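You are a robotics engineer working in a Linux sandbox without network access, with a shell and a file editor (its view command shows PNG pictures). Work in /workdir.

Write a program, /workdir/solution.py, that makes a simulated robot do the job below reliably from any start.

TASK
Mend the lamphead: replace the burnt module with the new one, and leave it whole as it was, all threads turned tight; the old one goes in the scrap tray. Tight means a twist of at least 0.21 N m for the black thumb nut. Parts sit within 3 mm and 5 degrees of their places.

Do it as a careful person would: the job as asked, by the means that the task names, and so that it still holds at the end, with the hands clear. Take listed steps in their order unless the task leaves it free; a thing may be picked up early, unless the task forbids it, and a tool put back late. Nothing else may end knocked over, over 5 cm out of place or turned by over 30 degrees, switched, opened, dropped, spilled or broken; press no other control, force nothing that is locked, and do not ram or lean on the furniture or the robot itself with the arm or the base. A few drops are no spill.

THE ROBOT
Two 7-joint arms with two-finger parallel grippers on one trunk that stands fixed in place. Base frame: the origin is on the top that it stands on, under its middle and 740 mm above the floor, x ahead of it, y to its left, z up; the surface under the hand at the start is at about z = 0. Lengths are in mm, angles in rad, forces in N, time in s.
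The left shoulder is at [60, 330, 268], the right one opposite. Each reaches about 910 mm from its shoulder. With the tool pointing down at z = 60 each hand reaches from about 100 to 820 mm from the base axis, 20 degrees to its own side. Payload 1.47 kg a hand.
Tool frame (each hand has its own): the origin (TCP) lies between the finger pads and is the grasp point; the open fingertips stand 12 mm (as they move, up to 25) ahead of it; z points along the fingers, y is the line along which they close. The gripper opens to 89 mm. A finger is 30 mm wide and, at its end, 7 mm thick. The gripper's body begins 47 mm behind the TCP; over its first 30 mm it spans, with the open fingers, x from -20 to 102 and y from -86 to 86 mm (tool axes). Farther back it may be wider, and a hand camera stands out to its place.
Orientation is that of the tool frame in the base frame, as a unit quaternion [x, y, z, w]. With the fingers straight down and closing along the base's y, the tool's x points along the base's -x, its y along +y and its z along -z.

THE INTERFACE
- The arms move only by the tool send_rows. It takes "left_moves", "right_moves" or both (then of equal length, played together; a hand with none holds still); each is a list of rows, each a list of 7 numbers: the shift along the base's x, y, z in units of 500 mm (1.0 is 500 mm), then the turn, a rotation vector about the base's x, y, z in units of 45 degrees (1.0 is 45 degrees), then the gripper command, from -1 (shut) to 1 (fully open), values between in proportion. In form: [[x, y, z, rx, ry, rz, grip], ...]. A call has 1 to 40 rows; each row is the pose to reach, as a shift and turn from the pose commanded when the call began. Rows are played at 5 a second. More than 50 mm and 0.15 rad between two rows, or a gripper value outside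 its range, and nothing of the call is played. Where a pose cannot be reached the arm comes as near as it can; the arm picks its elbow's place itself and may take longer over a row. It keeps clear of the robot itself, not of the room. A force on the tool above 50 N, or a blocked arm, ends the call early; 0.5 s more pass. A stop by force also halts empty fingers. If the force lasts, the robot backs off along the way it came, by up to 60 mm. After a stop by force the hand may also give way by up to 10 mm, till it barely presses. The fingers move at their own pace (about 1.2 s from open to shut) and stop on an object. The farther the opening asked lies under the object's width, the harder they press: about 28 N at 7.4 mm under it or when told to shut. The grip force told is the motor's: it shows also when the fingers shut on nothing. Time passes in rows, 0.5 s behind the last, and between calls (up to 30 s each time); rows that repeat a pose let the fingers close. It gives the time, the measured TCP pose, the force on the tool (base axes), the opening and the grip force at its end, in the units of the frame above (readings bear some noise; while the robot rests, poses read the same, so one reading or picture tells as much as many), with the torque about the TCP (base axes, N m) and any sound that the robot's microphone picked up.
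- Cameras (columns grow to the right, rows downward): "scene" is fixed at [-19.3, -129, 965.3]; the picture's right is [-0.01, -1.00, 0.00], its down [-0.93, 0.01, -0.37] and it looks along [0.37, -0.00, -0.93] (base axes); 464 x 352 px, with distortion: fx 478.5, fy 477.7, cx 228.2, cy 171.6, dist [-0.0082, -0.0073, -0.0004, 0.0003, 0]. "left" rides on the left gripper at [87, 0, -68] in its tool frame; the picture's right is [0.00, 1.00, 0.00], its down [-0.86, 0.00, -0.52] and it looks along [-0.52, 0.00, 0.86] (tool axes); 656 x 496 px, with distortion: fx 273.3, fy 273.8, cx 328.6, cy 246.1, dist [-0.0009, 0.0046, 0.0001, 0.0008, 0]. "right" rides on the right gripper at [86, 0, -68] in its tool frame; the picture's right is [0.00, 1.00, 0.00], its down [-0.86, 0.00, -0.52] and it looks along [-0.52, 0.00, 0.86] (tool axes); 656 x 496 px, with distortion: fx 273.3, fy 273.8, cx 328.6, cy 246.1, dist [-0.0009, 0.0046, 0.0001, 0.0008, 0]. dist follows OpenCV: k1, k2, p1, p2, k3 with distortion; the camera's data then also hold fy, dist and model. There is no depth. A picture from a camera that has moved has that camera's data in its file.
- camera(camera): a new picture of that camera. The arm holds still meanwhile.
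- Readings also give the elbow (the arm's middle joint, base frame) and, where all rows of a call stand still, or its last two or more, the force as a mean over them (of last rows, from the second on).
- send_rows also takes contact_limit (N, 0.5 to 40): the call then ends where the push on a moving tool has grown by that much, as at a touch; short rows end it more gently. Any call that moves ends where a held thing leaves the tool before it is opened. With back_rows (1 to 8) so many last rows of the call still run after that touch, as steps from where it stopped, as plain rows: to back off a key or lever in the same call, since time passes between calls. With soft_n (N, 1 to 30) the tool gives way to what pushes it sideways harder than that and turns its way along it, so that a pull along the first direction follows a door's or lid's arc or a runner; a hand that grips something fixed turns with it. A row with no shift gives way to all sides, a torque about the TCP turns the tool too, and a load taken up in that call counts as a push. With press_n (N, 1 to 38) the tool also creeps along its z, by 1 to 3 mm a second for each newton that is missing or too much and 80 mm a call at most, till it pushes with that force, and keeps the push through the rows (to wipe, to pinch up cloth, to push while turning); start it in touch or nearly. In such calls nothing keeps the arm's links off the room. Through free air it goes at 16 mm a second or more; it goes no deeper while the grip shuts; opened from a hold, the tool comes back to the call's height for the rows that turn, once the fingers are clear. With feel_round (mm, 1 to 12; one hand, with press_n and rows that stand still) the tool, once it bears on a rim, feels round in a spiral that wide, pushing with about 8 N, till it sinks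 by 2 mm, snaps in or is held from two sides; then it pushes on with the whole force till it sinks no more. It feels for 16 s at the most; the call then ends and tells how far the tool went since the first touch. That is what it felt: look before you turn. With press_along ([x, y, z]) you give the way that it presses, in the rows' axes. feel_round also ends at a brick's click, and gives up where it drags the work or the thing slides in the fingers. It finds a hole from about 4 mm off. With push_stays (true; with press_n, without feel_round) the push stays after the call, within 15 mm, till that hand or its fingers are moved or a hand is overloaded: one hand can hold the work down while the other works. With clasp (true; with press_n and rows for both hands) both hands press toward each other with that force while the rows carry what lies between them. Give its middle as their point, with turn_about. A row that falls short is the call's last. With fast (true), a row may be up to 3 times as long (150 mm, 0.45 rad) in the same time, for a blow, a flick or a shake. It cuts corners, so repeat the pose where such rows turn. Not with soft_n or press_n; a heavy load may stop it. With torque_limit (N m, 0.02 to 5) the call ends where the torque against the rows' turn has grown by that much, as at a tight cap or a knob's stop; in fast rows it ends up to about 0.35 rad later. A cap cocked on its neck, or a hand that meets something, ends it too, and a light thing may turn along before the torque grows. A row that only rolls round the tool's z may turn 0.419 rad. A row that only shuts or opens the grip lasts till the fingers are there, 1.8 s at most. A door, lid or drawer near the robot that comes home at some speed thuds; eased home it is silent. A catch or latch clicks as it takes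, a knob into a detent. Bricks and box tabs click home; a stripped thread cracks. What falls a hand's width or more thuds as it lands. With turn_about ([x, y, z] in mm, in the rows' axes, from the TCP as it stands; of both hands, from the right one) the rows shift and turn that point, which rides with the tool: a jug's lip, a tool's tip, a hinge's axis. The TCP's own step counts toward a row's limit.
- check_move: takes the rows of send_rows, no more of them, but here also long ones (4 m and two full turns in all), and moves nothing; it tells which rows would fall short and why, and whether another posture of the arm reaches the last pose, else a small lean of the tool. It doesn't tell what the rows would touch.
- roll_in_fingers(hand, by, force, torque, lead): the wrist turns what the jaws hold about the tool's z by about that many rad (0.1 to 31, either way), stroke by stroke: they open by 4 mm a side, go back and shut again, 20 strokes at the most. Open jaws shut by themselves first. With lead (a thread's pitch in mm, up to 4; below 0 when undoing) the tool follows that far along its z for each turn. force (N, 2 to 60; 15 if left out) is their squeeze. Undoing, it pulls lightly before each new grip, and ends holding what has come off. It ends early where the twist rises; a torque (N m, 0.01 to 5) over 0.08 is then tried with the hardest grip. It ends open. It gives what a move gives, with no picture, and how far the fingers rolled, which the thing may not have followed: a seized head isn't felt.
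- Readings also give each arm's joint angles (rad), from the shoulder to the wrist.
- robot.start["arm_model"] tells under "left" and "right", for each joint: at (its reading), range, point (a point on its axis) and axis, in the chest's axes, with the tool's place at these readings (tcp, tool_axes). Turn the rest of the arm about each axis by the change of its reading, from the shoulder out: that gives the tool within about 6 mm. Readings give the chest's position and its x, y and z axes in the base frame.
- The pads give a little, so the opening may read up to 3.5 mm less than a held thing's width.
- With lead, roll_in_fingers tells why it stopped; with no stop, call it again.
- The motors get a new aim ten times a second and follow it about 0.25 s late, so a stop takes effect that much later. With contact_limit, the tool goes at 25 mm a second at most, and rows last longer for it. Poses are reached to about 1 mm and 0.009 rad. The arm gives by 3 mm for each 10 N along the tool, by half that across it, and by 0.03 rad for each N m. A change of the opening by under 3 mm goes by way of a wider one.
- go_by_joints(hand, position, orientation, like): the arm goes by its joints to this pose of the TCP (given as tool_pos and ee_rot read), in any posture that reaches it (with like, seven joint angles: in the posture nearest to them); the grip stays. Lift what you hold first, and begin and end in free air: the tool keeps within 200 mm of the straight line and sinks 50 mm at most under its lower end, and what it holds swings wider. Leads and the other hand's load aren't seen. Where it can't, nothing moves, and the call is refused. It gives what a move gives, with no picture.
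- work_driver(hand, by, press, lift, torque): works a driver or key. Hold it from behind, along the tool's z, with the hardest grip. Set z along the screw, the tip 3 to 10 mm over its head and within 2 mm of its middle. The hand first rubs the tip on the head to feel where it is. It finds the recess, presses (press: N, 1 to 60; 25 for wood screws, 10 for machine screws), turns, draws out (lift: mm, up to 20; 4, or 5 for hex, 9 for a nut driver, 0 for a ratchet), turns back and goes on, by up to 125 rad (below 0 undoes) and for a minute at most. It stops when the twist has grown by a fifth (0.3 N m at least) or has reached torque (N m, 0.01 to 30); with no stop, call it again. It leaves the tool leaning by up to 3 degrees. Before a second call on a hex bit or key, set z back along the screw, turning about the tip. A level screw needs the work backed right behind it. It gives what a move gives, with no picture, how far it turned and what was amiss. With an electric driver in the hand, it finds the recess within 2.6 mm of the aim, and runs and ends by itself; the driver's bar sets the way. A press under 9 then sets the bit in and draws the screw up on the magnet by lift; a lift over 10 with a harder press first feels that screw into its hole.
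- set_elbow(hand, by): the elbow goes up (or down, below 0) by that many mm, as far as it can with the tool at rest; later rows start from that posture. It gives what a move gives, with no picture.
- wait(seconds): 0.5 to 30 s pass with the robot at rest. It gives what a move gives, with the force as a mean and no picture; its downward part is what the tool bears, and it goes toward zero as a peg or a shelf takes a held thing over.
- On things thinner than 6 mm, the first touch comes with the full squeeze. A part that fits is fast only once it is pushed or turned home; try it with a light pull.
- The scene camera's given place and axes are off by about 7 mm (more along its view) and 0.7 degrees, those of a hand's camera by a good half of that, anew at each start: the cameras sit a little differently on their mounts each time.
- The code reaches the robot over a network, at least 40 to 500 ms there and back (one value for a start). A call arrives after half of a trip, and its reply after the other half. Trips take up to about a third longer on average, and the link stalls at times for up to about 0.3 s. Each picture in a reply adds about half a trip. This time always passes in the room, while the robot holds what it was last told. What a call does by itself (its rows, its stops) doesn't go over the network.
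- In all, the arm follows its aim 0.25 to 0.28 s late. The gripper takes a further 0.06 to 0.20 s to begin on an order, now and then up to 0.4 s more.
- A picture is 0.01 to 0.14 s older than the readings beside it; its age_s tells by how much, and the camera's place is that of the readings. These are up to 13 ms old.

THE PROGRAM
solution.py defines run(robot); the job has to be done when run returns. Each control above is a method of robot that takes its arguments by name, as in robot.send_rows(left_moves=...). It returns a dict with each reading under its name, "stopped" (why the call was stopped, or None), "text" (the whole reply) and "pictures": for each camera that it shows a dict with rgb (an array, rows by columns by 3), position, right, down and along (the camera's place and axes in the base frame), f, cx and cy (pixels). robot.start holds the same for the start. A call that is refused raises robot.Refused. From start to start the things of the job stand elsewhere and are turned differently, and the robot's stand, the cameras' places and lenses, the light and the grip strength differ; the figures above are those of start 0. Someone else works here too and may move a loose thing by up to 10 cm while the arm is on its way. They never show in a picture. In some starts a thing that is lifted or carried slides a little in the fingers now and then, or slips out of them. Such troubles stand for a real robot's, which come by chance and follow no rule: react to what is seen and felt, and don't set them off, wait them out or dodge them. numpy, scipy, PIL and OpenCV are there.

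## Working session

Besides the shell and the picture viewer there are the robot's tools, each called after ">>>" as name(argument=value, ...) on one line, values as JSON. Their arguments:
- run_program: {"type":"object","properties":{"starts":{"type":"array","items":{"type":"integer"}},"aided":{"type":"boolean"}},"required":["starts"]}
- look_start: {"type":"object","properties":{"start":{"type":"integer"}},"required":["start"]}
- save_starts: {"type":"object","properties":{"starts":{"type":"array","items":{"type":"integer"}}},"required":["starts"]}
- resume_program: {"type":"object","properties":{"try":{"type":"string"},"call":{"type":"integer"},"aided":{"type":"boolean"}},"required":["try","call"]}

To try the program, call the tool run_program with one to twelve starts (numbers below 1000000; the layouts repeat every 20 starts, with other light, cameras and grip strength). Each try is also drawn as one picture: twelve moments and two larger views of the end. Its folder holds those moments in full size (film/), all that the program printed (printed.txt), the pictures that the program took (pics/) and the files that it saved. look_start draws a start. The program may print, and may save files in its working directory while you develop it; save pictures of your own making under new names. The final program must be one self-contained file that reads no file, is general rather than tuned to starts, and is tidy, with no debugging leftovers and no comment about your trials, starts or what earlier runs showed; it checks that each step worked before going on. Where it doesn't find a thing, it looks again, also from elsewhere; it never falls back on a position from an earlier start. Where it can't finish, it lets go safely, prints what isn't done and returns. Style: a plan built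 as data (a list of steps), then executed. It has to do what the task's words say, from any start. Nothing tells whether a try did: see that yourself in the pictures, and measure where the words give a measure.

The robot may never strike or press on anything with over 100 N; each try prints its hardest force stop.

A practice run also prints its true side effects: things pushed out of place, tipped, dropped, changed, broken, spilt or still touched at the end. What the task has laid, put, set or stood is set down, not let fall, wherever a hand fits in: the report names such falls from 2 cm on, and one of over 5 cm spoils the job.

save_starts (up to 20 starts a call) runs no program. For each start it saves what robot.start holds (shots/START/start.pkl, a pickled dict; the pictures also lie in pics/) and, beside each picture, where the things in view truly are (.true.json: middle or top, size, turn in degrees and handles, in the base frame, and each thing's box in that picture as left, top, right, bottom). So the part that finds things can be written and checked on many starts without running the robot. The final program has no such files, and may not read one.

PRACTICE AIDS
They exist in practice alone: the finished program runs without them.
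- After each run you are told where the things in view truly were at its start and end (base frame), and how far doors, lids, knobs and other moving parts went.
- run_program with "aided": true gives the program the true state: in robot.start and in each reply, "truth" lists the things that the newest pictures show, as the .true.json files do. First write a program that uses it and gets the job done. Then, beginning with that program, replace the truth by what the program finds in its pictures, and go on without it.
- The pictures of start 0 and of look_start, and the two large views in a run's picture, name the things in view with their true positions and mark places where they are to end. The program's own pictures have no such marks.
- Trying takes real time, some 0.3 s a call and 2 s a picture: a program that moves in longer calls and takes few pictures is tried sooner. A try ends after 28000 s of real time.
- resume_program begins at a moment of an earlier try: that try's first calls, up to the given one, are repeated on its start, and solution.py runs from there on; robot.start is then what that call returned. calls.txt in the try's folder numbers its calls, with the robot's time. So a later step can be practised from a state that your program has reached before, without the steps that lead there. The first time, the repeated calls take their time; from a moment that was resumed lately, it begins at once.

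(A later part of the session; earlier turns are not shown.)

View /workdir/runs/014_start0/film.png

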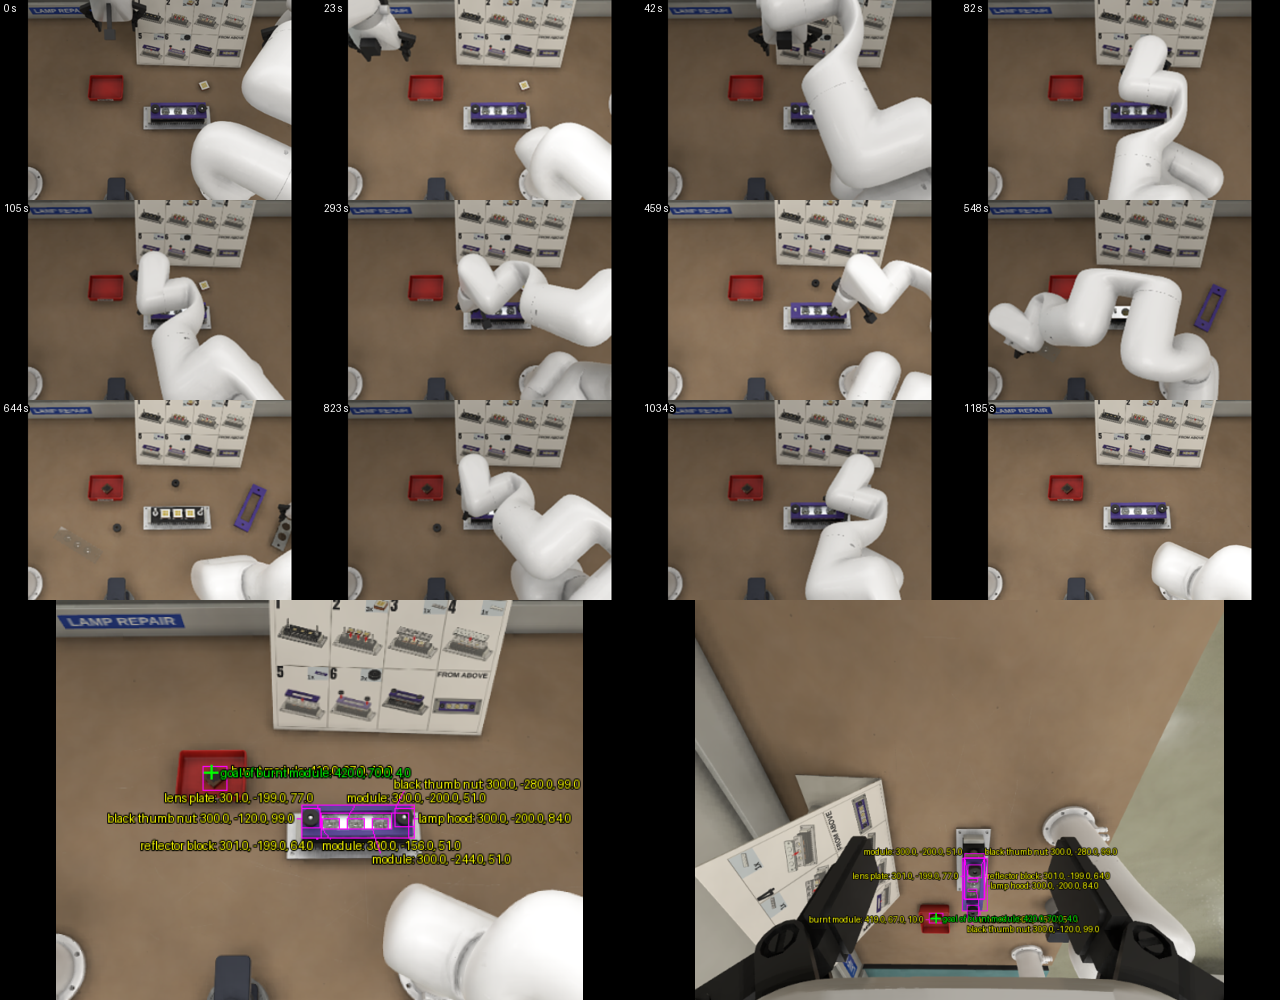

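```bash
cd /workdir && cat > dev/lg.sh <<'EOF'
#!/bin/bash
# lg.sh run from to : compact log
awk -v a=$2 -v b=$3 '{t=substr($1,2,length($1)-2)+0; if(t>=a&&t<=b)print}' /workdir/runs/$1/log.txt | sed -E 's/ j\[[^]]*\]//; s/stopped in row [0-9]+ \((left|right) hand\): the force on the tool changed by as much as was asked; the commanded pose now lies on the row.s line, as far along as the tool got/TOUCH/; s/ STOP .*//; s/ l-?0\.0,-?0\.0//g; s/(left|right) //; s/black thumb nut/nut/g; s/\.0([],y])/\1/g' | cut -c1-${4:-200}
EOF
chmod +x dev/lg.sh; dev/lg.sh 014_start0 573 1000 | grep -v "^\[[0-9]*\] move.*-> None" 
```

```text
[573] look 26 (260.6,-602.5,60.8 y150.3 l-0,-0.1) reflector block[259, -601, 39]y150.0t1
[573] refine [view26] metal (258.9,-601.5,35.3 y150.3) . -> [(259.3,-601.4,33.0 y150.4 l0.1,1.2) 1.00] 
[573] check_hold . -> 4.35  hold(1.6,-0.3,-27.8 y0.2 l0.2,1.3)
[575] move (261.8,-601.4,21.7 y149.8 l-0.2,-1.3) -> TOUCH  @(261.7,-600.5,28.1 y149.8 l-0.3,-1.0) op44.0 F[0.6, -0.8, -0.9]
[577] set_fingers 58 -> None  @(261.8,-600.9,27.7 y149.9 l-0.2,-0.9) op57.5 F[-0.8, 0.4, -0.2]
[578] look 27 (262.3,-601,81.1 y149.8 l-0.3,-0.8) reflector block[260, -600, 6]y150.0t0
[578] search [view27] metal (260.1,-599.1,0.0 y150.0) 60 . -> [(259.5,-599.7,0.0 y150.3) 0.98] 
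[578] refine [view27] metal (259.5,-599.7,0.0 y150.3) . 10 False -> [(260.3,-599.8,-0.0 y149.9) 1.00] 
[578] sight . reflector view27 60 -> True 
[578] ===== tell which module is burnt
[583] look 28 (252.9,-201.2,150.3 y-179.7 l0,0.1)
[583] nest_brightness . -> [1.20 1.20 -0.30] 
[583] ===== put the burnt module in the scrap tray
[592] set_fingers 0 -> None  @(299.7,-243.6,74.0 y-90.1 l0.1,-0.1) op31.7 F[1.6, -0.4, 0.7]
[598] look 29 (421.3,75.5,108.4 y-132.1 l-0.2,0.3) burnt module[421, 76, 84]y-132.0t0 scrap tray[420, 70, 15]y-90.0t0
[598] search [view29] red (422,75,0.0 y-87.4) 110 . -> [(418,67,0.0 y-89.6) 0.69] 
[598] sight . scrap tray view29 110 -> True 
[600] look 30 (418.3,67,108.1 y-134.6 l0.2,-0.1) burnt module[418, 67, 83]y-135.0t0 scrap tray[420, 70, 15]y-90.0t0
[600] search [view30] red (418,67,0.0 y-89.6) 110 . -> [(416,67,0.0 y-91.8) 0.69] 
[600] sight . scrap tray view30 110 -> True 
[605] move (418.4,67.4,27.0 y-134.6 l0.1,-0.1) -> TOUCH  @(419,67.6,35.2 y-134.6 l0.1,-0.1) op31.7 F[-0.4, 0.6, 0]
[607] set_fingers 46 -> None  @(419,67.6,35.2 y-134.6 l0.1,-0.1) op46.4 F[0.3, 0.1, 0.5]
[609] look 31 (399.2,48.9,139.6 y-134.6 l0.1,-0.1) burnt module[419, 67, 10]y-135.0t0 scrap tray[420, 70, 15]y-90.0t0
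[609] search [view31] red (416,67,0.0 y-91.8) 110 . -> [(418,67,0.0 y-89.2) 0.69] 
[609] sight . scrap tray view31 110 -> True 
[609] search [view31] dark (418,67,4.0 y-89.2) 50 . -> [(421.3,66.3,4.0 y-120.9) 0.59] 
[609] refine [view31] dark (421.3,66.3,4.0 y-120.9) . 10 False -> [(420,68.1,4.0 y-135.7) 0.93] 
[609] sight . burnt module view31 50 4.00 -> True 
[609] ===== set the new module in
[614] look 32 (432.1,-316.7,69.7 y-172.3 l-0,0.4) module[430, -311, 6]y-161.0t0 nut[440, -199, 9]y-105.0t0
[614] search [view32] white (430.4,-315.6,0.0 y-82.1) 110 . -> [(429.7,-310.3,0.0 y-74.1) 0.97] 
[614] refine [view32] white (429.7,-310.3,0.0 y-74.1) . 10 False -> [(430,-310.8,0.0 y-70.4) 1.00] 
[614] sight . new module view32 110 -> True 
[616] look 33 (430.1,-310.5,69.5 y-160.4 l0.4,-0.1) module[430, -311, 6]y-161.0t0 nut[440, -199, 9]y-105.0t0
[616] search [view33] white (430,-310.8,0.0 y-70.4) 110 . -> [(429.4,-311.5,0.0 y-75.7) 0.96] 
[616] refine [view33] white (429.4,-311.5,0.0 y-75.7) . 10 False -> [(430.4,-310.8,-0.0 y-70.5) 1.00] 
[616] sight . new module view33 110 -> True 
[621] set_fingers 0 -> None  @(430.4,-311.9,28.1 y-160.5 l-0.1,0.0) op31.9 F[-0.3, 0.2, 0.4]
[621] look 34 (430.7,-312,28.1 y-160.5 l-0.1,0.1) module[430, -312, 6]y-160.0t0 nut[440, -199, 9]y-105.0t0
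[621] refine [view34] white (431,-311.8,0.0 y-160.5 l0,0.1) . -> [(430.5,-312.6,0.0 y-160.2 l0,0.1) 0.95] 
[621] check_hold . -> 0.99  hold(0.5,0.5,-28.1 y90.2 l-0,-0.1)
[626] look 35 (300.2,-242.4,101.9 y-90.0 l-0.2,0.0) module[300, -243, 80]y-90.0t0
[626] refine [view35] white (300.6,-242.9,73.8 y-90.0 l-0.1,0.0) . -> [(300.7,-242.8,73.8 y-90.3 l-0.1,0.0) 0.73] 
[626] check_hold . -> 0.19  hold(0.4,0.6,-28.1 y89.9 l-0,-0.1)
[635] move (299.6,-243.8,70.1 y-89.8 l-0.1,0.0) -> TOUCH  @(299.7,-243.6,74.0 y-90.0 l-0.2,0.0) op31.9 F[-0.2, -0.4, -0.1]
[636] set_fingers 46 -> None  @(299.7,-243.6,74.0 y-90.0 l-0.2,0.0) op46.1 F[0.3, -0.8, -0.5]
[639] look 36 (300,-243.5,108.7 y-90.0 l-0.2,0.1)
[639] refine [view36] white (300.1,-244.2,45.0 y0.1) . 10 False -> [(299.7,-244,45.0 y0.2) 0.93] 
[639] ===== put the reflector back
[644] look 37 (260.3,-600.8,66.2 y149.7 l-0.2,0.1) reflector block[260, -600, 6]y150.0t0
[644] search [view37] metal (260.3,-599.8,0.0 y149.9) 110 . -> [(259.7,-600.4,0.0 y150.2) 0.97] 
[644] refine [view37] metal (259.7,-600.4,0.0 y150.2) . 10 False -> [(260.3,-599.8,-0.0 y149.9) 1.00] 
[644] sight . reflector view37 110 -> True 
[649] set_fingers 0 -> None  @(261.4,-599.5,25.1 y149.9 l0.1,0.1) op43.9 F[0.3, -0.3, -0.2]
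[649] look 38 (261.4,-599.9,24.9 y149.9 l0.1,0.2) reflector block[261, -599, 6]y150.0t0
[649] refine [view38] metal (260.7,-599.6,-0.2 y149.9 l0,0.1) . -> [(261,-599.4,0.0 y150.0 l0.1,0.4) 1.00] 
[649] check_hold . -> 1.03  hold(0.7,-0.3,-24.9 y0.1 l-0,0.2)
[655] look 39 (302.4,-201,145.0 y-89.9 l0.1,-0.3) reflector block[302, -202, 123]y-90.0t0
[655] refine [view39] metal (302.1,-201.8,120.1 y-89.9 l0.1,-0.1) . -> [(301.9,-201.6,117.7 y-90.0 l-0,0.5) 0.97] 
[655] check_hold . -> 3.39  hold(0.5,-0.5,-27.3 y0.1 l-0.1,0.8)
[667] move (300.3,-198.3,82.3 y-89.9 l-0.1,-0.9) -> TOUCH  @(300.3,-198.2,86.2 y-89.9 l-0.1,-0.9) op43.9 F[-0.3, 0.1, -1.8]
[668] move (300.3,-198.2,82.3 y-89.9 l-0.1,-0.9) -> TOUCH  @(300.5,-198.2,86.2 y-89.9 l-0.1,-0.9) op43.9 F[-0.2, -0.6, -1.1]
[669] set_fingers 58 -> None  @(300.5,-198.2,86.2 y-89.9 l-0.1,-0.9) op57.9 F[-0.2, -0.1, 1.1]
[671] ===== put the lens plate back
[676] look 40 (203.3,162.1,64.4 y-120.0 l0.1,-0.0) lens plate[201, 161, 7]y-120.0t0
[676] search [view40] glass (201.5,160.6,0.0 y-120.2) 110 . -> [(200.2,157.2,0.0 y-120.5) 0.98] 
[676] refine [view40] glass (200.2,157.2,0.0 y-120.5) . 10 False -> [(201.5,160.6,-0.0 y-120.2) 1.00] 
[676] sight . lens plate view40 110 -> True 
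[683] set_fingers 0 -> None  @(201.3,160.6,23.4 y-120.1 l0.2,-0.1) op50.0 F[-0.3, -1, 4.1]
[683] look 41 (201.4,160.3,23.4 y-120.2 l0.2,-0.1) lens plate[201, 161, 7]y-120.0t0
[683] refine [view41] glass (201.5,160.4,-0.0 y-120.2) . -> [(201.2,160.7,-0.0 y-120.1 l-0.2,-0.1) 0.99] 
[683] check_hold . -> 0.79  hold(-0.3,-0.4,-23.4 y0.0 l-0.4,0.0)
[689] look 42 (300.7,-201.4,142.4 y-90.0 l0.3,-0.2) reflector block[301, -199, 64]y-90.0t0 lens plate[301, -201, 126]y-90.0t0
[689] refine [view42] glass (300.4,-201.2,119.0 y-90.0 l-0.1,-0.2) . -> [(300.3,-201.1,119.0 y-90.1 l0,-0.1) 0.98] 
[689] check_hold . -> 0.43  hold(-0.4,-0.5,-23.4 y-0.0 l-0.3,0.1)
[696] move (300.3,-199.9,90.4 y-89.7 l0.2,-0.1) -> TOUCH  @(300.6,-199.7,93.7 y-89.9 l0.2,-0.2) op50.0 F[-0.4, -1.6, 0.6]
[698] set_fingers 64 -> None  @(300.6,-199.7,93.7 y-89.9 l0.2,-0.2) op64.5 F[0.2, 0.1, -0.9]
[699] ===== put the hood back
[704] look 43 (339,-482.8,64.2 y150.3 l-0,0.1) lamp hood[339, -481, 6]y150.0t0
[704] search [view43] purple (339,-481.4,0.0 y150.4) 110 . -> [(337,-479.4,0.0 y150.4) 0.95] 
[704] refine [view43] purple (337,-479.4,0.0 y150.4) . 10 False -> [(339.1,-481.3,-0.0 y150.3) 1.00] 
[704] sight . hood view43 110 -> True 
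[710] set_fingers 0 -> None  @(340,-481.3,24.1 y150.5) op55.9 F[0.6, -1.2, 0.5]
[710] look 44 (339.8,-481.7,23.7 y150.4 l0,0.1) lamp hood[339, -481, 6]y150.0t0
[710] refine [view44] purple (339.2,-481.4,-0.4 y150.4 l0,0.1) . -> [(339.2,-480.9,-0.2 y150.5 l0.1,-0.1) 1.00] 
[710] check_hold . -> 0.75  hold(1,-0.4,-23.9 y0.1 l0,-0.2)
[716] look 45 (302.3,-197.8,143.4 y-90.3 l0.1,0.6) reflector block[301, -199, 64]y-90.0t0 lens plate[301, -199, 77]y-90.0t0 lamp hood[302, -198, 125]y-90.0t0
[716] refine [view45] purple (301.9,-198.5,119.5 y-90.3 l0.1,0.4) . -> [(301.9,-198.5,119.5 y-90.2 l0.1,0.4) 1.00] 
[716] check_hold . -> 0.15  hold(1,-0.4,-23.9 y0.1 l0,-0.2)
[724] move (299.4,-200.1,99.9 y-89.8 l-0.2,0.4) -> TOUCH  @(300.3,-198.9,103.1 y-90.0 l0,0.2) op55.9 F[0.6, -0.8, 1]
[726] set_fingers 70 -> None  @(300.3,-198.9,103.0 y-90.2 l-0,0.2) op70.4 F[0, -0.1, 0.3]
[728] ===== screw the first nut on
[730] look 46 (440.6,-199.9,69.2 y-149.6 l0.1,-0.0) nut[440, -199, 9]y-105.0t0
[730] search [view46] dark (440.3,-199.6,0.0 y-150.0) 110 . -> [(439,-200.8,0.0 y-150.0) 0.86] 
[730] refine [view46] dark (439,-200.8,0.0 y-150.0) . 10 False -> [(439.8,-199.5,-0.0 y-150.0) 1.00] 
[730] sight . first nut view46 110 -> True 
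[738] set_fingers 0 -> None  @(439.1,-199.4,27.9 y-150.1 l0.3,0.2) op29.1 F[0.1, -0.4, -0.1]
[738] look 47 (439.3,-199.9,27.7 y-150.1 l0.3,0.3) nut[440, -199, 9]y-105.0t0
[738] refine [view47] dark (439.9,-199.7,-0.2 y-150.1 l0,0.1) . -> [(439.8,-199.6,-0.2 y-150.1 l0,0.1) 1.00] 
[738] check_hold . -> 0.15  hold(-0.5,-0.1,-27.9 y0.1 l-0.3,-0.2)
[742] look 48 (298,-119.4,147.4 y-138.6 l0.1,0.3) reflector block[301, -199, 64]y-90.0t0 lens plate[301, -199, 77]y-90.0t0 lamp hood[300, -200, 85]y-90.0t0 nut[298, -119, 129]y-93.0t0
[742] refine [view48] dark (298.4,-119,119.5 y-138.6 l-0.2,0.1) . -> [(298.4,-118.8,119.5 y-138.6 l-0.2,0.1) 1.00] 
[742] check_hold . -> 0.23  hold(-0.6,-0.3,-27.9 y0.1 l-0.3,-0.2)
[750] move (299.4,-120.8,121.9 y-138.8 l0.3,0.2) -> TOUCH  @(300.2,-120.1,130.4 y-138.9 l0.2,0.3) op29.1 F[-0.4, -0.4, 1.4]
[759] move (298.8,-121.4,121.9 y-138.8 l0.3,0.2) -> TOUCH  @(299.2,-120.8,125.5 y-138.9 l0.3,0.4) op29.1 F[0.2, 4, 0.4]
[823] roll 31.00 0.30 -> [18.50 ]  @(300.4,-119.4,120.9 y60.7 l0.4,0.5) op44.1 F[0.4, 0.9, -0.6]
[886] roll 30.76 0.30 -> [16.41 ]  @(300,-121.3,116.8 y19.8 l0.3,0.4) op44.1 F[0.8, 0.4, 0.5]
[919] roll 14.35 0.30 -> [3.19 the twist at the wrist rose to the torque asked for]  @(299.7,-119.9,115.5 y-169.4 l0.1,-0.7) op44.1 F[-0.2, 0.6, -0.3]
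[924] raise_elbow -> None  @(299.7,-119.1,146.3 y-138.8 l0.1,-0.1) op44.1 F[0, -0.2, 0.8]
[924] ===== screw the second nut on
[927] look 49 (260.9,19.4,67.7 y-120.1 l0.1,0.1) nut[261, 21, 9]y135.0t0
[927] search [view49] dark (260.4,21,0.0 y-120.2) 110 . -> [(261.2,21.8,0.0 y-120.2) 0.88] 
[927] refine [view49] dark (261.2,21.8,0.0 y-120.2) . 10 False -> [(260.8,20.7,-0.0 y-120.2) 1.00] 
[927] sight . second nut view49 110 -> True 
[932] set_fingers 0 -> None  @(260.5,20.2,28.1 y-120.1 l-0.6,0.2) op28.7 F[-0.4, -0.5, -0.6]
[932] look 50 (260.7,19.8,27.9 y-120.1 l-0.5,0.3) nut[261, 21, 9]y135.0t0
[932] refine [view50] dark (260.9,20.5,-0.2 y-120.1 l0.1,0.1) . -> [(260.4,20.2,-0.2 y-120.1 l0.1,0.1) 1.00] 
[932] check_hold . -> 0.54  hold(-0.1,-0.3,-28.1 y-0.1 l0.6,-0.2)
[938] look 51 (298.5,-279.9,149.0 y-168.3 l-0.1,-0.0) reflector block[301, -199, 64]y-90.0t0 lens plate[301, -199, 77]y-90.0t0 lamp hood[300, -200, 84]y-90.0t0 nut[299, -279, 133]y87.0t0
[938] refine [view51] dark (298.5,-279.6,120.9 y-168.3 l0.4,-0.2) . -> [(296.4,-280.4,120.9 y-168.3 l0.4,-0.2) 1.00] 
[938] check_hold . -> 2.21  hold(2.1,0.1,-28.1 y-0.1 l0.6,-0.2)
[938] !!!!! screw the second nut on the second nut has slid in the fingers
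[938] ===== free the hands
[946] move (441.9,-199.1,22.1 y-149.9 l-0.6,0.2) -> TOUCH  @(442.4,-199.2,25.4 y-149.7 l-0.6,0.3) op28.7 F[-0.4, -0.5, 0.3]
[948] set_fingers 44 -> None  @(442.4,-199.1,25.4 y-149.7 l-0.6,0.3) op44.0 F[0.3, 0, -0.1]
[949] look 52 (442.5,-198.9,76.8 y-149.7 l-0.5,0.4) nut[443, -199, 9]y105.0t0
[949] search [view52] dark (440.6,-200,0.0 y-149.8) 60 . -> [(443.4,-199.2,0.0 y-149.8) 0.90] 
[949] refine [view52] dark (443.4,-199.2,0.0 y-149.8) . 10 False -> [(443,-198.6,-0.0 y-149.8) 1.00] 
[949] sight . second nut view52 60 -> True 
[949] ===== screw the second nut on
[951] look 53 (444.3,-198.9,68.6 y-149.7 l-0.1,0.1) nut[443, -199, 9]y105.0t0
[951] search [view53] dark (443,-198.6,0.0 y-149.8) 110 . -> [(441.8,-199.8,0.0 y-149.8) 0.85] 
[951] refine [view53] dark (441.8,-199.8,0.0 y-149.8) . 10 False -> [(443.2,-198.8,-0.0 y-149.8) 1.00] 
[951] sight . second nut view53 110 -> True 
[956] set_fingers 0 -> None  @(443,-199,27.9 y-149.7 l0.2,-0.2) op28.8 F[-1.3, 0, -0.4]
[956] look 54 (443.3,-199.3,27.5 y-149.8 l0.3,-0.1) nut[443, -199, 9]y105.0t0
[956] refine [view54] dark (443.6,-199.2,-0.4 y-149.8 l0.1,0.1) . -> [(442.8,-199.4,-0.4 y-149.8 l0.1,0.1) 1.00] 
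[956] check_hold . -> 0.83  hold(0.4,-0.2,-27.9 y-0.1 l-0.2,0.2)
[961] look 55 (301.4,-281,147.7 y-168.5 l-0.1,0.1) reflector block[301, -199, 64]y-90.0t0 lens plate[301, -199, 77]y-90.0t0 lamp hood[300, -200, 84]y-90.0t0 nut[301, -281, 129]y86.0t0
[961] refine [view55] dark (301,-280.8,119.8 y-168.5 l-0.2,0.3) . -> [(301.2,-280.8,119.8 y-168.5 l-0.2,0.3) 1.00] 
[961] check_hold . -> 0.21  hold(0.2,-0.2,-27.9 y-0.1 l-0.2,0.2)
[969] move (300.5,-280.3,121.9 y-168.3 l0.2,-0.2) -> TOUCH  @(300,-280,125.2 y-168.2 l0.2,-0.1) op28.8 F[1, 0.1, 0.4]
```

```bash
cd /workdir && dev/lg.sh 014_start2 80 110 260| grep -v "move" ; dev/lg.sh 014_start2 515 545 260; grep -n "" runs/014_start2/calls.txt | sed -n 150,185p | cut -c1-250
```

```text
[87] look 9 (254.1,102.3,199.6 y-90.0 l-0.1,-0.0) reflector block[250, 100, 64]y-90.0t0 lens plate[250, 100, 77]y-90.0t0 lamp hood[250, 100, 84]y-90.0t0 nut[250, 180, 99]y-90.0t0 nut[250, 20, 99]y-90.0t0
[90] look 10 (254.5,102.3,201.1 y-134.9 l0,0.2) reflector block[250, 100, 64]y-90.0t0 lens plate[250, 100, 77]y-90.0t0 lamp hood[250, 100, 84]y-90.0t0 nut[250, 180, 99]y-90.0t0 nut[250, 20, 99]y-90.0t0
[93] look 11 (253.8,103.6,200.9 y179.9 l-0.3,0.1) reflector block[250, 100, 64]y-90.0t0 lens plate[250, 100, 77]y-90.0t0 lamp hood[250, 100, 84]y-90.0t0 nut[250, 180, 99]y-90.0t0 nut[250, 20, 99]y-90.0t0
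[96] look 12 (255,103.3,200.0 y135.1 l0,-0.4) reflector block[250, 100, 64]y-90.0t0 lens plate[250, 100, 77]y-90.0t0 lamp hood[250, 100, 84]y-90.0t0 nut[250, 180, 99]y-90.0t0 nut[250, 20, 99]y-90.0t0
[98] look 13 (255.2,101.2,200.0 y90.0 l0.1,-0.2) reflector block[250, 100, 64]y-90.0t0 lens plate[250, 100, 77]y-90.0t0 lamp hood[250, 100, 84]y-90.0t0 nut[250, 180, 99]y-90.0t0 nut[250, 20, 99]y-90.0t0
[101] look 14 (255.3,102.2,200.4 y45.1 l-0.1,0.1) reflector block[250, 100, 64]y-90.0t0 lens plate[250, 100, 77]y-90.0t0 lamp hood[250, 100, 84]y-90.0t0 nut[250, 180, 99]y-90.0t0 nut[250, 20, 99]y-90.0t0
[104] look 15 (253.1,102.1,200.8 y-0.1 l-0.1,0.1) reflector block[250, 100, 64]y-90.0t0 lens plate[250, 100, 77]y-90.0t0 lamp hood[250, 100, 84]y-90.0t0 nut[250, 180, 99]y-90.0t0 nut[250, 20, 99]y-90.0t0
[104] refine . purple (254,102,79.0 y-90.0) . 16 True -> [(250.2,100.9,79.0 y-89.8) 0.84] 
[107] look 16 (250.5,100.5,149.8 y0.4 l0.3,-0.2) reflector block[250, 100, 64]y-90.0t0 lens plate[250, 100, 77]y-90.0t0 lamp hood[250, 100, 84]y-90.0t0 nut[250, 180, 99]y-90.0t0 nut[250, 20, 99]y-90.0t0
[516] move (360,180,21.5 y150.0) -> TOUCH  @(360.5,180.3,27.4 y150.2 l0.2,-0.2) op29.6 F[0.1, 0, 0.6]
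[517] set_fingers 44 -> None  @(360.4,180.3,27.4 y150.2 l0.2,-0.2) op43.6 F[-0.6, 0.6, 0.1]
[519] move (360.4,180.3,79.4 y150.2 l0.2,-0.2) -> None  @(360,180.6,79.4 y150.2 l0.1,-0.1) op43.6 F[0, -0.2, 0.4]
[519] look 21 (361.1,181.4,79.7 y150.1 l0.1,-0.4) nut[379, 259, 9]y135.0t0 nut[360, 180, 9]y117.0t0
[519] search [view21] dark (360.4,180.3,0.0 y150.2) 60 . -> [(361.2,181.1,0.0 y150.2) 0.94] 
[519] refine [view21] dark (361.2,181.1,0.0 y150.2) . 10 False -> [(360.7,181.2,-0.0 y150.2) 0.75] 
[519] sight . second nut view21 60 -> True 
[519] ===== take the hood off
[524] move (250.3,100.8,124.3 y91.1) -> None  @(251,100.9,124.2 y91.1 l0.2,0.2) op71.5 F[0.2, -0.7, 1.1]
[525] move (250.3,100.8,122.0 y91.1) -> None  @(250.8,101,121.9 y91.1 l-0.2,-0.2) op71.5 F[-0.4, 0.2, 0.5]
[527] move (250.3,100.8,102.0 y91.1) -> None  @(249.2,99.6,101.6 y91.1 l-0.2,-0.2) op71.5 F[0, -0.2, -0.6]
[529] set_fingers 0 -> None  @(249.6,99.4,102.0 y91.0 l0.1,0.1) op56.3 F[0.6, -0.8, 0.5]
[529] !!!!! take the hood off the hood slipped out of the fingers
[529] ===== free the hands
[534] set_fingers 40 -> None  @(250.2,100.8,134.7 y91.1 l0.2,-0.1) op40.2 F[-0.3, 0.3, 1.1]
[536] move (250.2,100.8,159.7 y91.1 l0.2,-0.1) -> None  @(250.3,101.1,159.7 y91.1 l0.2,-0.1) op40.2 F[-0.6, 0.6, -0.1]
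[536] ===== take the hood off
[537] move (249.5,127.2,150.0 y91.2) -> None  @(249.7,126.7,149.5 y91.1 l0.2,-0.1) op40.2 F[-0.2, -0.3, 0.3]
[537] look 22 (250.6,126.8,150.1 y91.1 l0.2,-0.3) reflector block[250, 100, 64]y-90.0t0 lens plate[250, 100, 77]y-90.0t0 lamp hood[250, 100, 85]y-90.0t0 nut[360, 180, 9]y117.0t0
[537] search [view22] purple (250.1,102.2,0.0 y-88.9) 130 . -> [(270.1,200.2,0.0 y-88.8) 0.19] 
[537] sight . hood view22 130 -> False 
[545] move (275.1,103.1,190.0 y2.0) -> None  @(274.1,102.9,190.6 y2.1 l-0.1,-0.2) op40.2 F[0.2, -0.9, 0.5]
[545] look 23 (274.1,102.7,191.0 y2.0 l-0.1,-0.2) reflector block[250, 100, 64]y-90.0t0 lens plate[250, 100, 77]y-90.0t0 lamp hood[250, 100, 85]y-90.0t0 nut[360, 180, 9]y117.0t0 scrap tray[366, 32, 15]y-112.0t0
[545] search [view23] purple (250.1,102.2,0.0 y-88.9) 200 . -> [(292.1,146.2,0.0 y-88.8) 0.30] 
[545] sight . hood view23 200 -> False 
[545]   no way (233.1,83.9,250.0 y-132.8) 32 left hand would fall short: row 25, 26, 27, 28, 29, 30, 31, 32 (row 25: joint 1, 2, 7 at its end (1 is at the shoulder); short by 2.0 mm and 0.908 rad; another posture of
[545]   no way (233.1,83.9,250.0 y-132.8) 32 left hand would fall short: row 25, 26, 27, 28, 29, 30, 31, 32 (row 25: joint 1, 2, 7 at its end (1 is at the shoulder); short by 1.0 mm and 1.065 rad; another posture of
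[545]   no way (233.1,83.9,250.0 y-132.8) 32 left hand would fall short: row 25, 26, 27, 28, 29, 30, 31, 32 (row 25: joint 1, 2, 7 at its end (1 is at the shoulder); short by 1.0 mm and 1.239 rad; another posture of
150:150 556.1 s camera
151:151 557.5 s check_move
152:152 560.8 s send_rows
153:153 561.1 s camera
154:154 561.9 s check_move
155:155 566.9 s send_rows
156:156 568.6 s send_rows
157:157 568.8 s camera
158:158 569.6 s check_move
159:159 573.5 s send_rows
160:160 573.6 s camera
161:161 575.1 s check_move
162:162 578.6 s send_rows
163:163 578.8 s camera
164:164 580.1 s check_move
165:165 580.3 s check_move
166:166 580.5 s check_move
167:167 580.6 s check_move
168:168 583.1 s send_rows
169:169 583.3 s camera
170:170 585.0 s check_move
171:171 588.3 s send_rows
172:172 588.4 s camera
173:173 589.2 s check_move
174:174 594.1 s send_rows
175:175 595.7 s send_rows
176:176 595.9 s camera
177:177 596.9 s check_move
178:178 600.8 s send_rows
179:179 601.0 s camera
180:180 602.2 s check_move
181:181 605.7 s send_rows
182:182 605.9 s camera
183:183 607.3 s check_move
184:184 607.5 s check_move
185:185 607.6 s check_move
```

```bash
cd /workdir && dev/lg.sh 014_start9 690 900 230 | grep -v "no way" | grep -v "^\[[0-9]*\] \(search\|sight\)" | cut -c1-200 | head -120
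```

```text
[690] move (299.7,-243.9,93.1 y-90.7) -> None  @(298.8,-244.1,93.3 y-90.6 l-0.3,-0.2) op47.4 F[-0.6, -0.2, -0.2]
[692] move (299.7,-243.9,93.0 y-90.7) -> None  @(300.1,-243.4,93.2 y-90.8 l0.2,-0.3) op47.4 F[0.8, 0.1, 0.4]
[693] move (299.8,-243.8,93.0 y-90.7 l0,-0.1) -> None  @(300,-244.6,93.1 y-90.6 l-0.2,0.4) op47.4 F[0.5, 0.1, -0.1]
[695] move (299.8,-244.1,93.0 y-90.7 l-0,0.1) -> None  @(299.9,-244.5,93.0 y-90.8 l0.2,-0.3) op47.4 F[-0.7, -0.2, 0.4]
[697] move (299.7,-243.9,73.0 y-90.7) -> None  @(299.9,-242.9,72.2 y-90.8 l0.3,0.2) op47.4 F[0, -0.3, 0.1]
[700] set_fingers 0 -> None  @(300.3,-242.8,73.8 y-90.6 l-0.1,0.2) op32.2 F[-3.2, -0.6, 5.6]
[702] move (300.3,-242.8,95.8 y-90.6 l-0.1,0.2) -> None  @(299.6,-243.4,95.2 y-90.6 l-0.1,0.2) op32.2 F[-0.6, -0.8, -0.4]
[707] move (422.8,72.8,107.8 y-132.4 l-0.1,0.2) -> None  @(421.5,73.5,107.1 y-132.2 l-0,0.3) op32.2 F[0.5, 0.3, -1.2]
[707] look 29 (422.1,73.6,106.9 y-132.2 l0.1,0.5) burnt module[421, 73, 84]y-132.0t0 scrap tray[420, 70, 15]y-90.0t0
[713] move (422.8,72.8,26.8 y-132.4 l-0.1,0.2) -> TOUCH  @(423.8,73,32.9 y-132.7 l-0,0.3) op32.2 F[-0.1, -0.3, -0.3]
[715] set_fingers 46 -> None  @(423.9,72.8,32.9 y-132.7 l-0,0.3) op46.4 F[-0.4, -0.5, 0.5]
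[717] move (423.9,72.8,84.9 y-132.7 l-0,0.3) -> None  @(424.7,72.9,85.7 y-132.7 l0,0.4) op46.4 F[0.5, 0.5, 0]
[719] move (406.1,53.8,140.0 y-132.6) -> None  @(406.3,53.6,139.3 y-132.7 l-0.3,-0.1) op46.4 F[-0.8, -0.4, -0.9]
[719] look 30 (406.3,53.8,139.1 y-132.7 l-0.2,-0.0) burnt module[423, 72, 10]y-133.0t0 scrap tray[420, 70, 15]y-90.0t0
[719] refine [view30] dark (425.4,71.4,4.0 y-123.6) . 10 False -> [(423.8,71.4,4.0 y-133.6) 1.00] 
[719] ===== set the new module in
[727] move (211.1,-137.1,150.0 y-128.8) -> None  @(210.8,-138.4,148.2 y-128.8 l0.2,0.2) op54.2 F[-0.4, 0, 0.1]
[727] look 31 (210.9,-138.2,148.2 y-128.8 l0.3,0.3) module[149, -214, 6]y-124.0t0 nut[181, -19, 9]y-75.0t0
[727] refine [view31] white (148.7,-212.3,0.0 y-127.1) . 10 False -> [(148.6,-213,0.0 y-124.2) 1.00] 
[731] move (152,-208.1,71.1 y-124.2 l0,-14.3) -> None  @(151.2,-206.7,72.5 y-124.1 l-0.1,-14.5) op54.2 F[0, -0.8, -0.2]
[731] look 32 (151.8,-206.9,72.4 y-124.1 l0,-14.4) module[149, -214, 6]y-124.0t0
[731] refine [view32] white (150,-213.7,0.0 y-129.5) . 10 False -> [(149.8,-214.3,-0.0 y-124.6) 1.00] 
[734] move (153.2,-209.3,51.1 y-124.6 l0,-14.3) -> None  @(152.8,-209.6,50.7 y-124.6 l0.1,-14.1) op54.2 F[-0.1, 0.3, -0.5]
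[736] move (153.2,-209.3,29.1 y-124.6 l0,-14.3) -> None  @(154.2,-210.1,29.3 y-124.4 l-0.2,-14.3) op54.2 F[0.2, -0.2, -0.2]
[738] set_fingers 0 -> None  @(154.1,-210.1,29.2 y-124.5 l-0.1,-14.6) op32.1 F[0.1, -0.6, 0]
[738] look 33 (154.3,-210.2,29.0 y-124.5 l-0.1,-14.5) module[151, -215, 6]y-125.0t0
[738] refine [view33] white (151,-214.9,-0.2 y-124.5 l0.1,0.1) . -> [(149.9,-214.5,-0.2 y-125.4 l0.1,0.1) 0.80] 
[738] check_hold . -> 1.43  hold(-1.5,-1.2,-29.8 y-0.9 l-0.1,14.6)
[741] move (154.1,-210.1,41.2 y-124.5 l-0.1,-14.6) -> None  @(154.3,-209.2,41.0 y-124.5 l-0.1,-14.6) op32.1 F[0.2, 0.2, -0.4]
[746] move (401.1,-173.9,65.2 y-89.1 l-0.1,-14.6) -> None  @(401.4,-174,66.1 y-89.3 l0.1,-14.8) op32.1 F[-0.9, -0.2, -0.7]
[749] move (401.1,-173.9,23.2 y-89.1 l-0.1,-14.6) -> TOUCH  @(400.4,-174.2,29.1 y-89.3 l-0.1,-14.5) op32.1 F[-0.8, 0.2, 1.2]
[751] set_fingers 46 -> None  @(400.5,-174.2,29.0 y-88.8 l0,-14.5) op46.6 F[-0.3, -0.5, 0]
[752] move (400.5,-174.2,81.0 y-88.8 l0,-14.5) -> None  @(401.6,-173.8,80.8 y-88.9 l0,-14.5) op46.6 F[-0.7, 0.7, -1.2]
[752] look 34 (401.7,-173.4,80.6 y-88.8 l0.1,-14.5) module[401, -180, 6]y-89.0t0
[752] refine [view34] white (400.6,-180.8,0.0 y-82.2) . 10 False -> [(400.9,-180.4,0.0 y-89.8) 1.00] 
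[756] move (400.9,-180.4,70.0 y-89.8) -> None  @(400.9,-180.2,70.6 y-89.8 l-0.2,-0.1) op54.2 F[0.4, 0.2, 0.6]
[756] look 35 (400.8,-180.1,70.2 y-89.8 l-0.2,-0.0) module[401, -180, 6]y-89.0t0
[756] refine [view35] white (402.3,-179,0.0 y-81.9) . 10 False -> [(400.8,-180.1,-0.0 y-89.6) 1.00] 
[758] move (400.8,-180.1,50.0 y-89.6) -> None  @(400.6,-179.8,50.2 y-89.7 l0.3,0.2) op54.2 F[0.2, -0.8, -0.8]
[761] move (400.8,-180.1,28.0 y-89.6) -> None  @(399.6,-180.2,27.3 y-89.7 l-0.4,-0.1) op54.2 F[0.4, -0.4, 0.5]
[763] set_fingers 0 -> None  @(399.7,-180.1,27.6 y-89.7 l-0.4,-0.1) op32.1 F[0, -0.1, 0.2]
[763] look 36 (400.1,-180.2,27.8 y-89.7 l-0.3,-0.0) module[399, -180, 6]y-90.0t0
[763] refine [view36] white (399.9,-180.1,0.2 y-89.7 l0.1,0.0) . -> [(398.7,-180.1,0.2 y-90.0 l0.1,0.0) 0.87] 
[763] check_hold . -> 1.28  hold(-0.1,-1.2,-27.6 y-0.3 l0.4,0.1)
[766] move (399.7,-180.1,39.6 y-89.7 l-0.4,-0.1) -> None  @(399.6,-181.2,39.9 y-89.7 l-0.4,-0.1) op32.1 F[0.6, -0.4, 0.2]
[769] move (301.1,-244,101.6 y-90.4 l-0.4,-0.1) -> None  @(301.1,-242.9,100.5 y-90.3 l-0.1,0.1) op32.1 F[0.2, 0.1, -0.7]
[769] look 37 (301.5,-242.5,100.8 y-90.2 l-0,0.1) module[301, -243, 79]y-90.0t0
[769] refine [view37] white (300.3,-242.4,73.2 y-90.2 l0.4,0.2) . -> [(297,-242.1,73.2 y-90.5 l0.4,0.2) 0.71] 
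[769] check_hold . -> 3.34  hold(-0.4,-4.5,-27.6 y-0.6 l0.4,0.1)
[769] !!!!! set the new module in the new module has slid in the fingers
[769] ===== free the hands
[773] move (301.1,-242.9,141.6 y-90.3 l-0.1,0.1) -> None  @(301.6,-242.4,142.8 y-90.2 l-0.1,0.1) op32.1 F[-0.3, -0.2, -1]
[776] move (404.7,-180.3,63.6 y-89.4 l-0.4,-0.1) -> None  @(404.4,-179.2,64.2 y-89.8 l-0.6,-0.2) op32.1 F[-0.2, -0.2, -1]
[780] move (404.7,-180.3,21.6 y-89.4 l-0.4,-0.1) -> TOUCH  @(404.9,-182.2,27.7 y-89.4 l-0.5,-0.2) op32.1 F[0.2, -0.8, 1.2]
[782] set_fingers 46 -> None  @(404.9,-182,27.7 y-89.4 l-0.6,-0.2) op46.3 F[-0.4, 0.3, 0.1]
[783] move (404.9,-182,79.7 y-89.4 l-0.6,-0.2) -> None  @(405,-183.1,79.1 y-89.2 l-0.4,-0.1) op46.3 F[0, 0.4, 0.2]
[783] look 38 (405.3,-182.9,79.5 y-89.2 l-0.3,-0.1) module[405, -182, 6]y-89.0t0
[783] refine [view38] white (403.6,-182.6,0.0 y-95.2) . 10 False -> [(404.5,-182.6,0.0 y-89.9) 1.00] 
[783] ===== set the new module in
[787] move (404.5,-182.6,70.0 y-89.9) -> None  @(404.4,-181.2,70.1 y-89.8 l-0,-0.2) op54.3 F[-0.3, 0.8, 0.4]
[787] look 39 (404.6,-181,70.2 y-89.8 l0.1,-0.1) module[405, -182, 6]y-89.0t0
[787] refine [view39] white (405.9,-181.3,0.0 y-82.0) . 10 False -> [(404.6,-182.2,-0.0 y-89.9) 1.00] 
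[790] move (404.6,-182.2,50.0 y-89.9) -> None  @(404.1,-183,49.8 y-89.8 l0.1,0.2) op54.3 F[-0.5, 0.8, 0.9]
[792] move (404.6,-182.2,28.0 y-89.9) -> None  @(405.2,-181.7,28.6 y-89.8 l0.1,0.2) op54.3 F[-0.7, -0.1, 0]
[794] set_fingers 0 -> None  @(404.9,-182.2,28.5 y-90.0 l-0,-0.2) op31.9 F[-1.3, -0.4, 0.8]
[794] look 40 (405.4,-182.3,28.6 y-90.0 l0.1,-0.1) module[405, -182, 6]y-90.0t0
[794] refine [view40] white (405.4,-182.3,0.1 y-90.0 l0.1,0.1) . -> [(404.3,-182,0.1 y-90.8 l0.1,0.1) 0.81] 
[794] check_hold . -> 1.35  hold(-0.4,-1.1,-28.5 y-0.8 l-0,0.2)
[797] move (404.9,-182.2,40.5 y-90.0 l-0,-0.2) -> None  @(404.5,-181.6,41.0 y-90.0 l-0,-0.2) op31.9 F[0.3, -0.1, -1.1]
[801] move (300.8,-244.2,102.5 y-89.9 l-0,-0.2) -> None  @(300.7,-243.6,101.2 y-90.0 l-0,-0.2) op31.9 F[0.6, 0, -1.1]
[801] look 41 (301.2,-243.5,101.2 y-90.0 l0.1,-0.1) module[301, -243, 79]y-90.0t0
[801] refine [view41] white (300.2,-243.2,72.7 y-90.0 l0.1,0.1) . -> [(298.4,-243.2,72.7 y-90.7 l0.1,0.1) 0.65] 
[801] check_hold . -> 1.91  hold(-0.4,-2.8,-28.5 y-1.5 l-0,0.2)
[801] !!!!! set the new module in the new module has slid in the fingers
[801] ===== free the hands
[804] move (300.7,-243.6,142.5 y-90.0 l-0,-0.2) -> None  @(301.2,-245,143.8 y-90.0 l-0,-0.2) op31.9 F[0.2, 0.9, -1.1]
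[808] move (402.8,-180.2,64.5 y-88.5 l-0,-0.2) -> None  @(402,-180.7,65.0 y-88.2 l-0,-0.2) op31.9 F[0, 1.3, -1.1]
[812] move (402.8,-180.2,22.5 y-88.5 l-0,-0.2) -> TOUCH  @(404.2,-179,28.6 y-88.8 l0.1,-0.2) op31.9 F[-0.6, 0.2, 0]
[814] set_fingers 46 -> None  @(404,-179,28.6 y-88.8 l-0,-0.2) op46.5 F[-0.2, 0.7, 0.6]
[815] move (404,-179,80.6 y-88.8 l-0,-0.2) -> None  @(402,-178.5,80.0 y-88.8 l0.1,-0.2) op46.5 F[-1.1, 0.1, -0.2]
[815] look 42 (402.3,-178.4,79.8 y-88.8 l0.1,-0.1) module[404, -179, 6]y-89.0t0
[815] refine [view42] white (402.8,-179.4,0.0 y-82.3) . 10 False -> [(404,-178.9,-0.0 y-89.6) 1.00] 
[815] ===== set the new module in
[819] move (404,-178.9,70.0 y-89.6) -> None  @(405,-179.6,69.5 y-89.6 l-0.2,0.4) op54.4 F[-0.7, -0.4, -0.2]
[819] look 43 (405.4,-179.5,69.6 y-89.5 l-0.1,0.4) module[404, -179, 6]y-89.0t0
[819] refine [view43] white (405.3,-177.5,0.0 y-81.6) . 10 False -> [(404.2,-178.9,-0.0 y-89.6) 1.00] 
[821] move (404.2,-178.9,50.0 y-89.6) -> None  @(403.9,-179.1,50.6 y-89.7 l0.2,-0.2) op54.4 F[0, -0.1, -0.4]
[824] move (404.2,-178.9,28.0 y-89.6) -> None  @(405.2,-179.6,28.3 y-89.7 l0.2,-0.2) op54.4 F[-1, -1.1, -0.6]
[826] set_fingers 0 -> None  @(405.5,-179.6,28.3 y-89.6 l-0.2,0.0) op31.9 F[0.4, -0.2, 1.8]
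[826] look 44 (405.7,-179.6,28.4 y-89.6 l-0.1,0.0) module[405, -179, 6]y-90.0t0
[826] refine [view44] white (405.6,-178.8,0.1 y-89.6) . -> [(404.6,-179.2,0.1 y-90.1) 0.85] 
[826] check_hold . -> 1.22  hold(-0.4,-1,-28.3 y-0.5 l0.2,0.0)
[829] move (405.5,-179.6,40.3 y-89.6 l-0.2,0.0) -> None  @(404.8,-179.2,40.4 y-89.6 l-0.2,0.0) op31.9 F[0.2, 0, -1.4]
[832] move (300.8,-244.3,102.3 y-90.2 l-0.2,0.0) -> None  @(301.2,-245.2,102.6 y-90.2 l-0,0.2) op31.9 F[-0.1, -0.5, 0]
[832] look 45 (301.4,-245,102.5 y-90.1 l0.1,0.2) module[301, -245, 80]y-90.0t0
[832] refine [view45] white (300.4,-244.5,74.2 y-90.1 l0.2,0.2) . -> [(298.6,-244.4,74.2 y-90.6 l0.2,0.2) 0.61] 
[832] check_hold . -> 1.89  hold(-0.5,-2.8,-28.3 y-1.0 l0.2,0.0)
[832] !!!!! set the new module in the new module has slid in the fingers
[832] ===== free the hands
[836] move (301.2,-245.2,142.3 y-90.2 l-0,0.2) -> None  @(300.6,-244.3,142.0 y-90.2 l-0,0.2) op31.9 F[0, 0.8, -0.8]
[840] move (402.9,-180.5,64.3 y-89.0 l-0.2,0.0) -> None  @(402.8,-179.3,64.8 y-89.0 l-0.1,-0.4) op31.9 F[-0.3, 0.5, -0.5]
[843] move (402.9,-180.5,22.3 y-89.0 l-0.2,0.0) -> TOUCH  @(403.7,-181,28.2 y-89.0 l-0.1,0.1) op31.9 F[-0.6, 0.1, 1]
[845] set_fingers 46 -> None  @(403.8,-181,28.2 y-89.0 l-0.1,0.1) op46.5 F[-0.2, -0.2, 0.4]
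[847] move (403.8,-181,80.2 y-89.0 l-0.1,0.1) -> None  @(404.4,-182,80.3 y-89.0 l-0.2,0.4) op46.5 F[0.2, -0.6, 0.3]
[847] look 46 (404.7,-181.9,80.4 y-89.0 l-0.2,0.4) module[404, -181, 6]y-89.0t0
[847] refine [view46] white (402.3,-181.1,0.0 y-82.1) . 10 False -> [(403.6,-180.6,0.0 y-89.7) 1.00] 
[847] ===== set the new module in
[850] move (403.6,-180.6,70.0 y-89.7) -> None  @(403.5,-180.4,70.2 y-89.5 l0.1,-0.2) op54.2 F[-0.3, 0.4, -0.6]
[850] look 47 (404,-180.1,70.3 y-89.5 l0.2,-0.2) module[404, -181, 6]y-89.0t0
[850] refine [view47] white (404.9,-179.2,0.0 y-81.7) . 10 False -> [(403.8,-180.4,-0.0 y-89.7) 1.00] 
[853] move (403.8,-180.4,50.0 y-89.7) -> None  @(404,-179.8,49.9 y-89.5 l-0.3,-0.2) op54.2 F[0.4, 0.7, 0.6]
[855] move (403.8,-180.4,28.0 y-89.7) -> None  @(403,-180.1,26.9 y-90.0 l0.2,0.1) op54.2 F[-0.2, -0.6, -0.5]
[857] set_fingers 0 -> None  @(403.1,-180,27.0 y-90.0 l0.2,0.2) op32.1 F[0.7, -0.2, 0.8]
[857] look 48 (403.6,-179.8,26.8 y-90.0 l0.3,0.2) module[403, -180, 6]y-90.0t0
[857] refine [view48] white (403.7,-180.2,-0.2 y-90.0 l0.1,-0.0) . -> [(402.6,-180,-0.2 y-90.8 l0.1,-0.0) 0.93] 
[857] check_hold . -> 1.42  hold(0.2,-1.2,-27.0 y-0.8 l-0.2,-0.2)
[860] move (403.1,-180,39.0 y-90.0 l0.2,0.2) -> None  @(402.9,-180.8,39.3 y-90.0 l0.2,0.2) op32.1 F[0.8, 0.1, 0.1]
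[864] move (300.7,-243.8,101.0 y-89.9 l0.2,0.2) -> None  @(300.1,-243.2,101.7 y-89.9) op32.1 F[0.2, -0.7, -0.6]
[864] look 49 (300.3,-243.1,101.7 y-89.9 l0.1,0.1) module[300, -244, 81]y-90.0t0
[864] refine [view49] white (299.2,-243.3,74.7 y-89.9 l-0.1,-0.2) . -> [(299.1,-243.2,74.7 y-90.9 l-0.1,-0.2) 0.65] 
```

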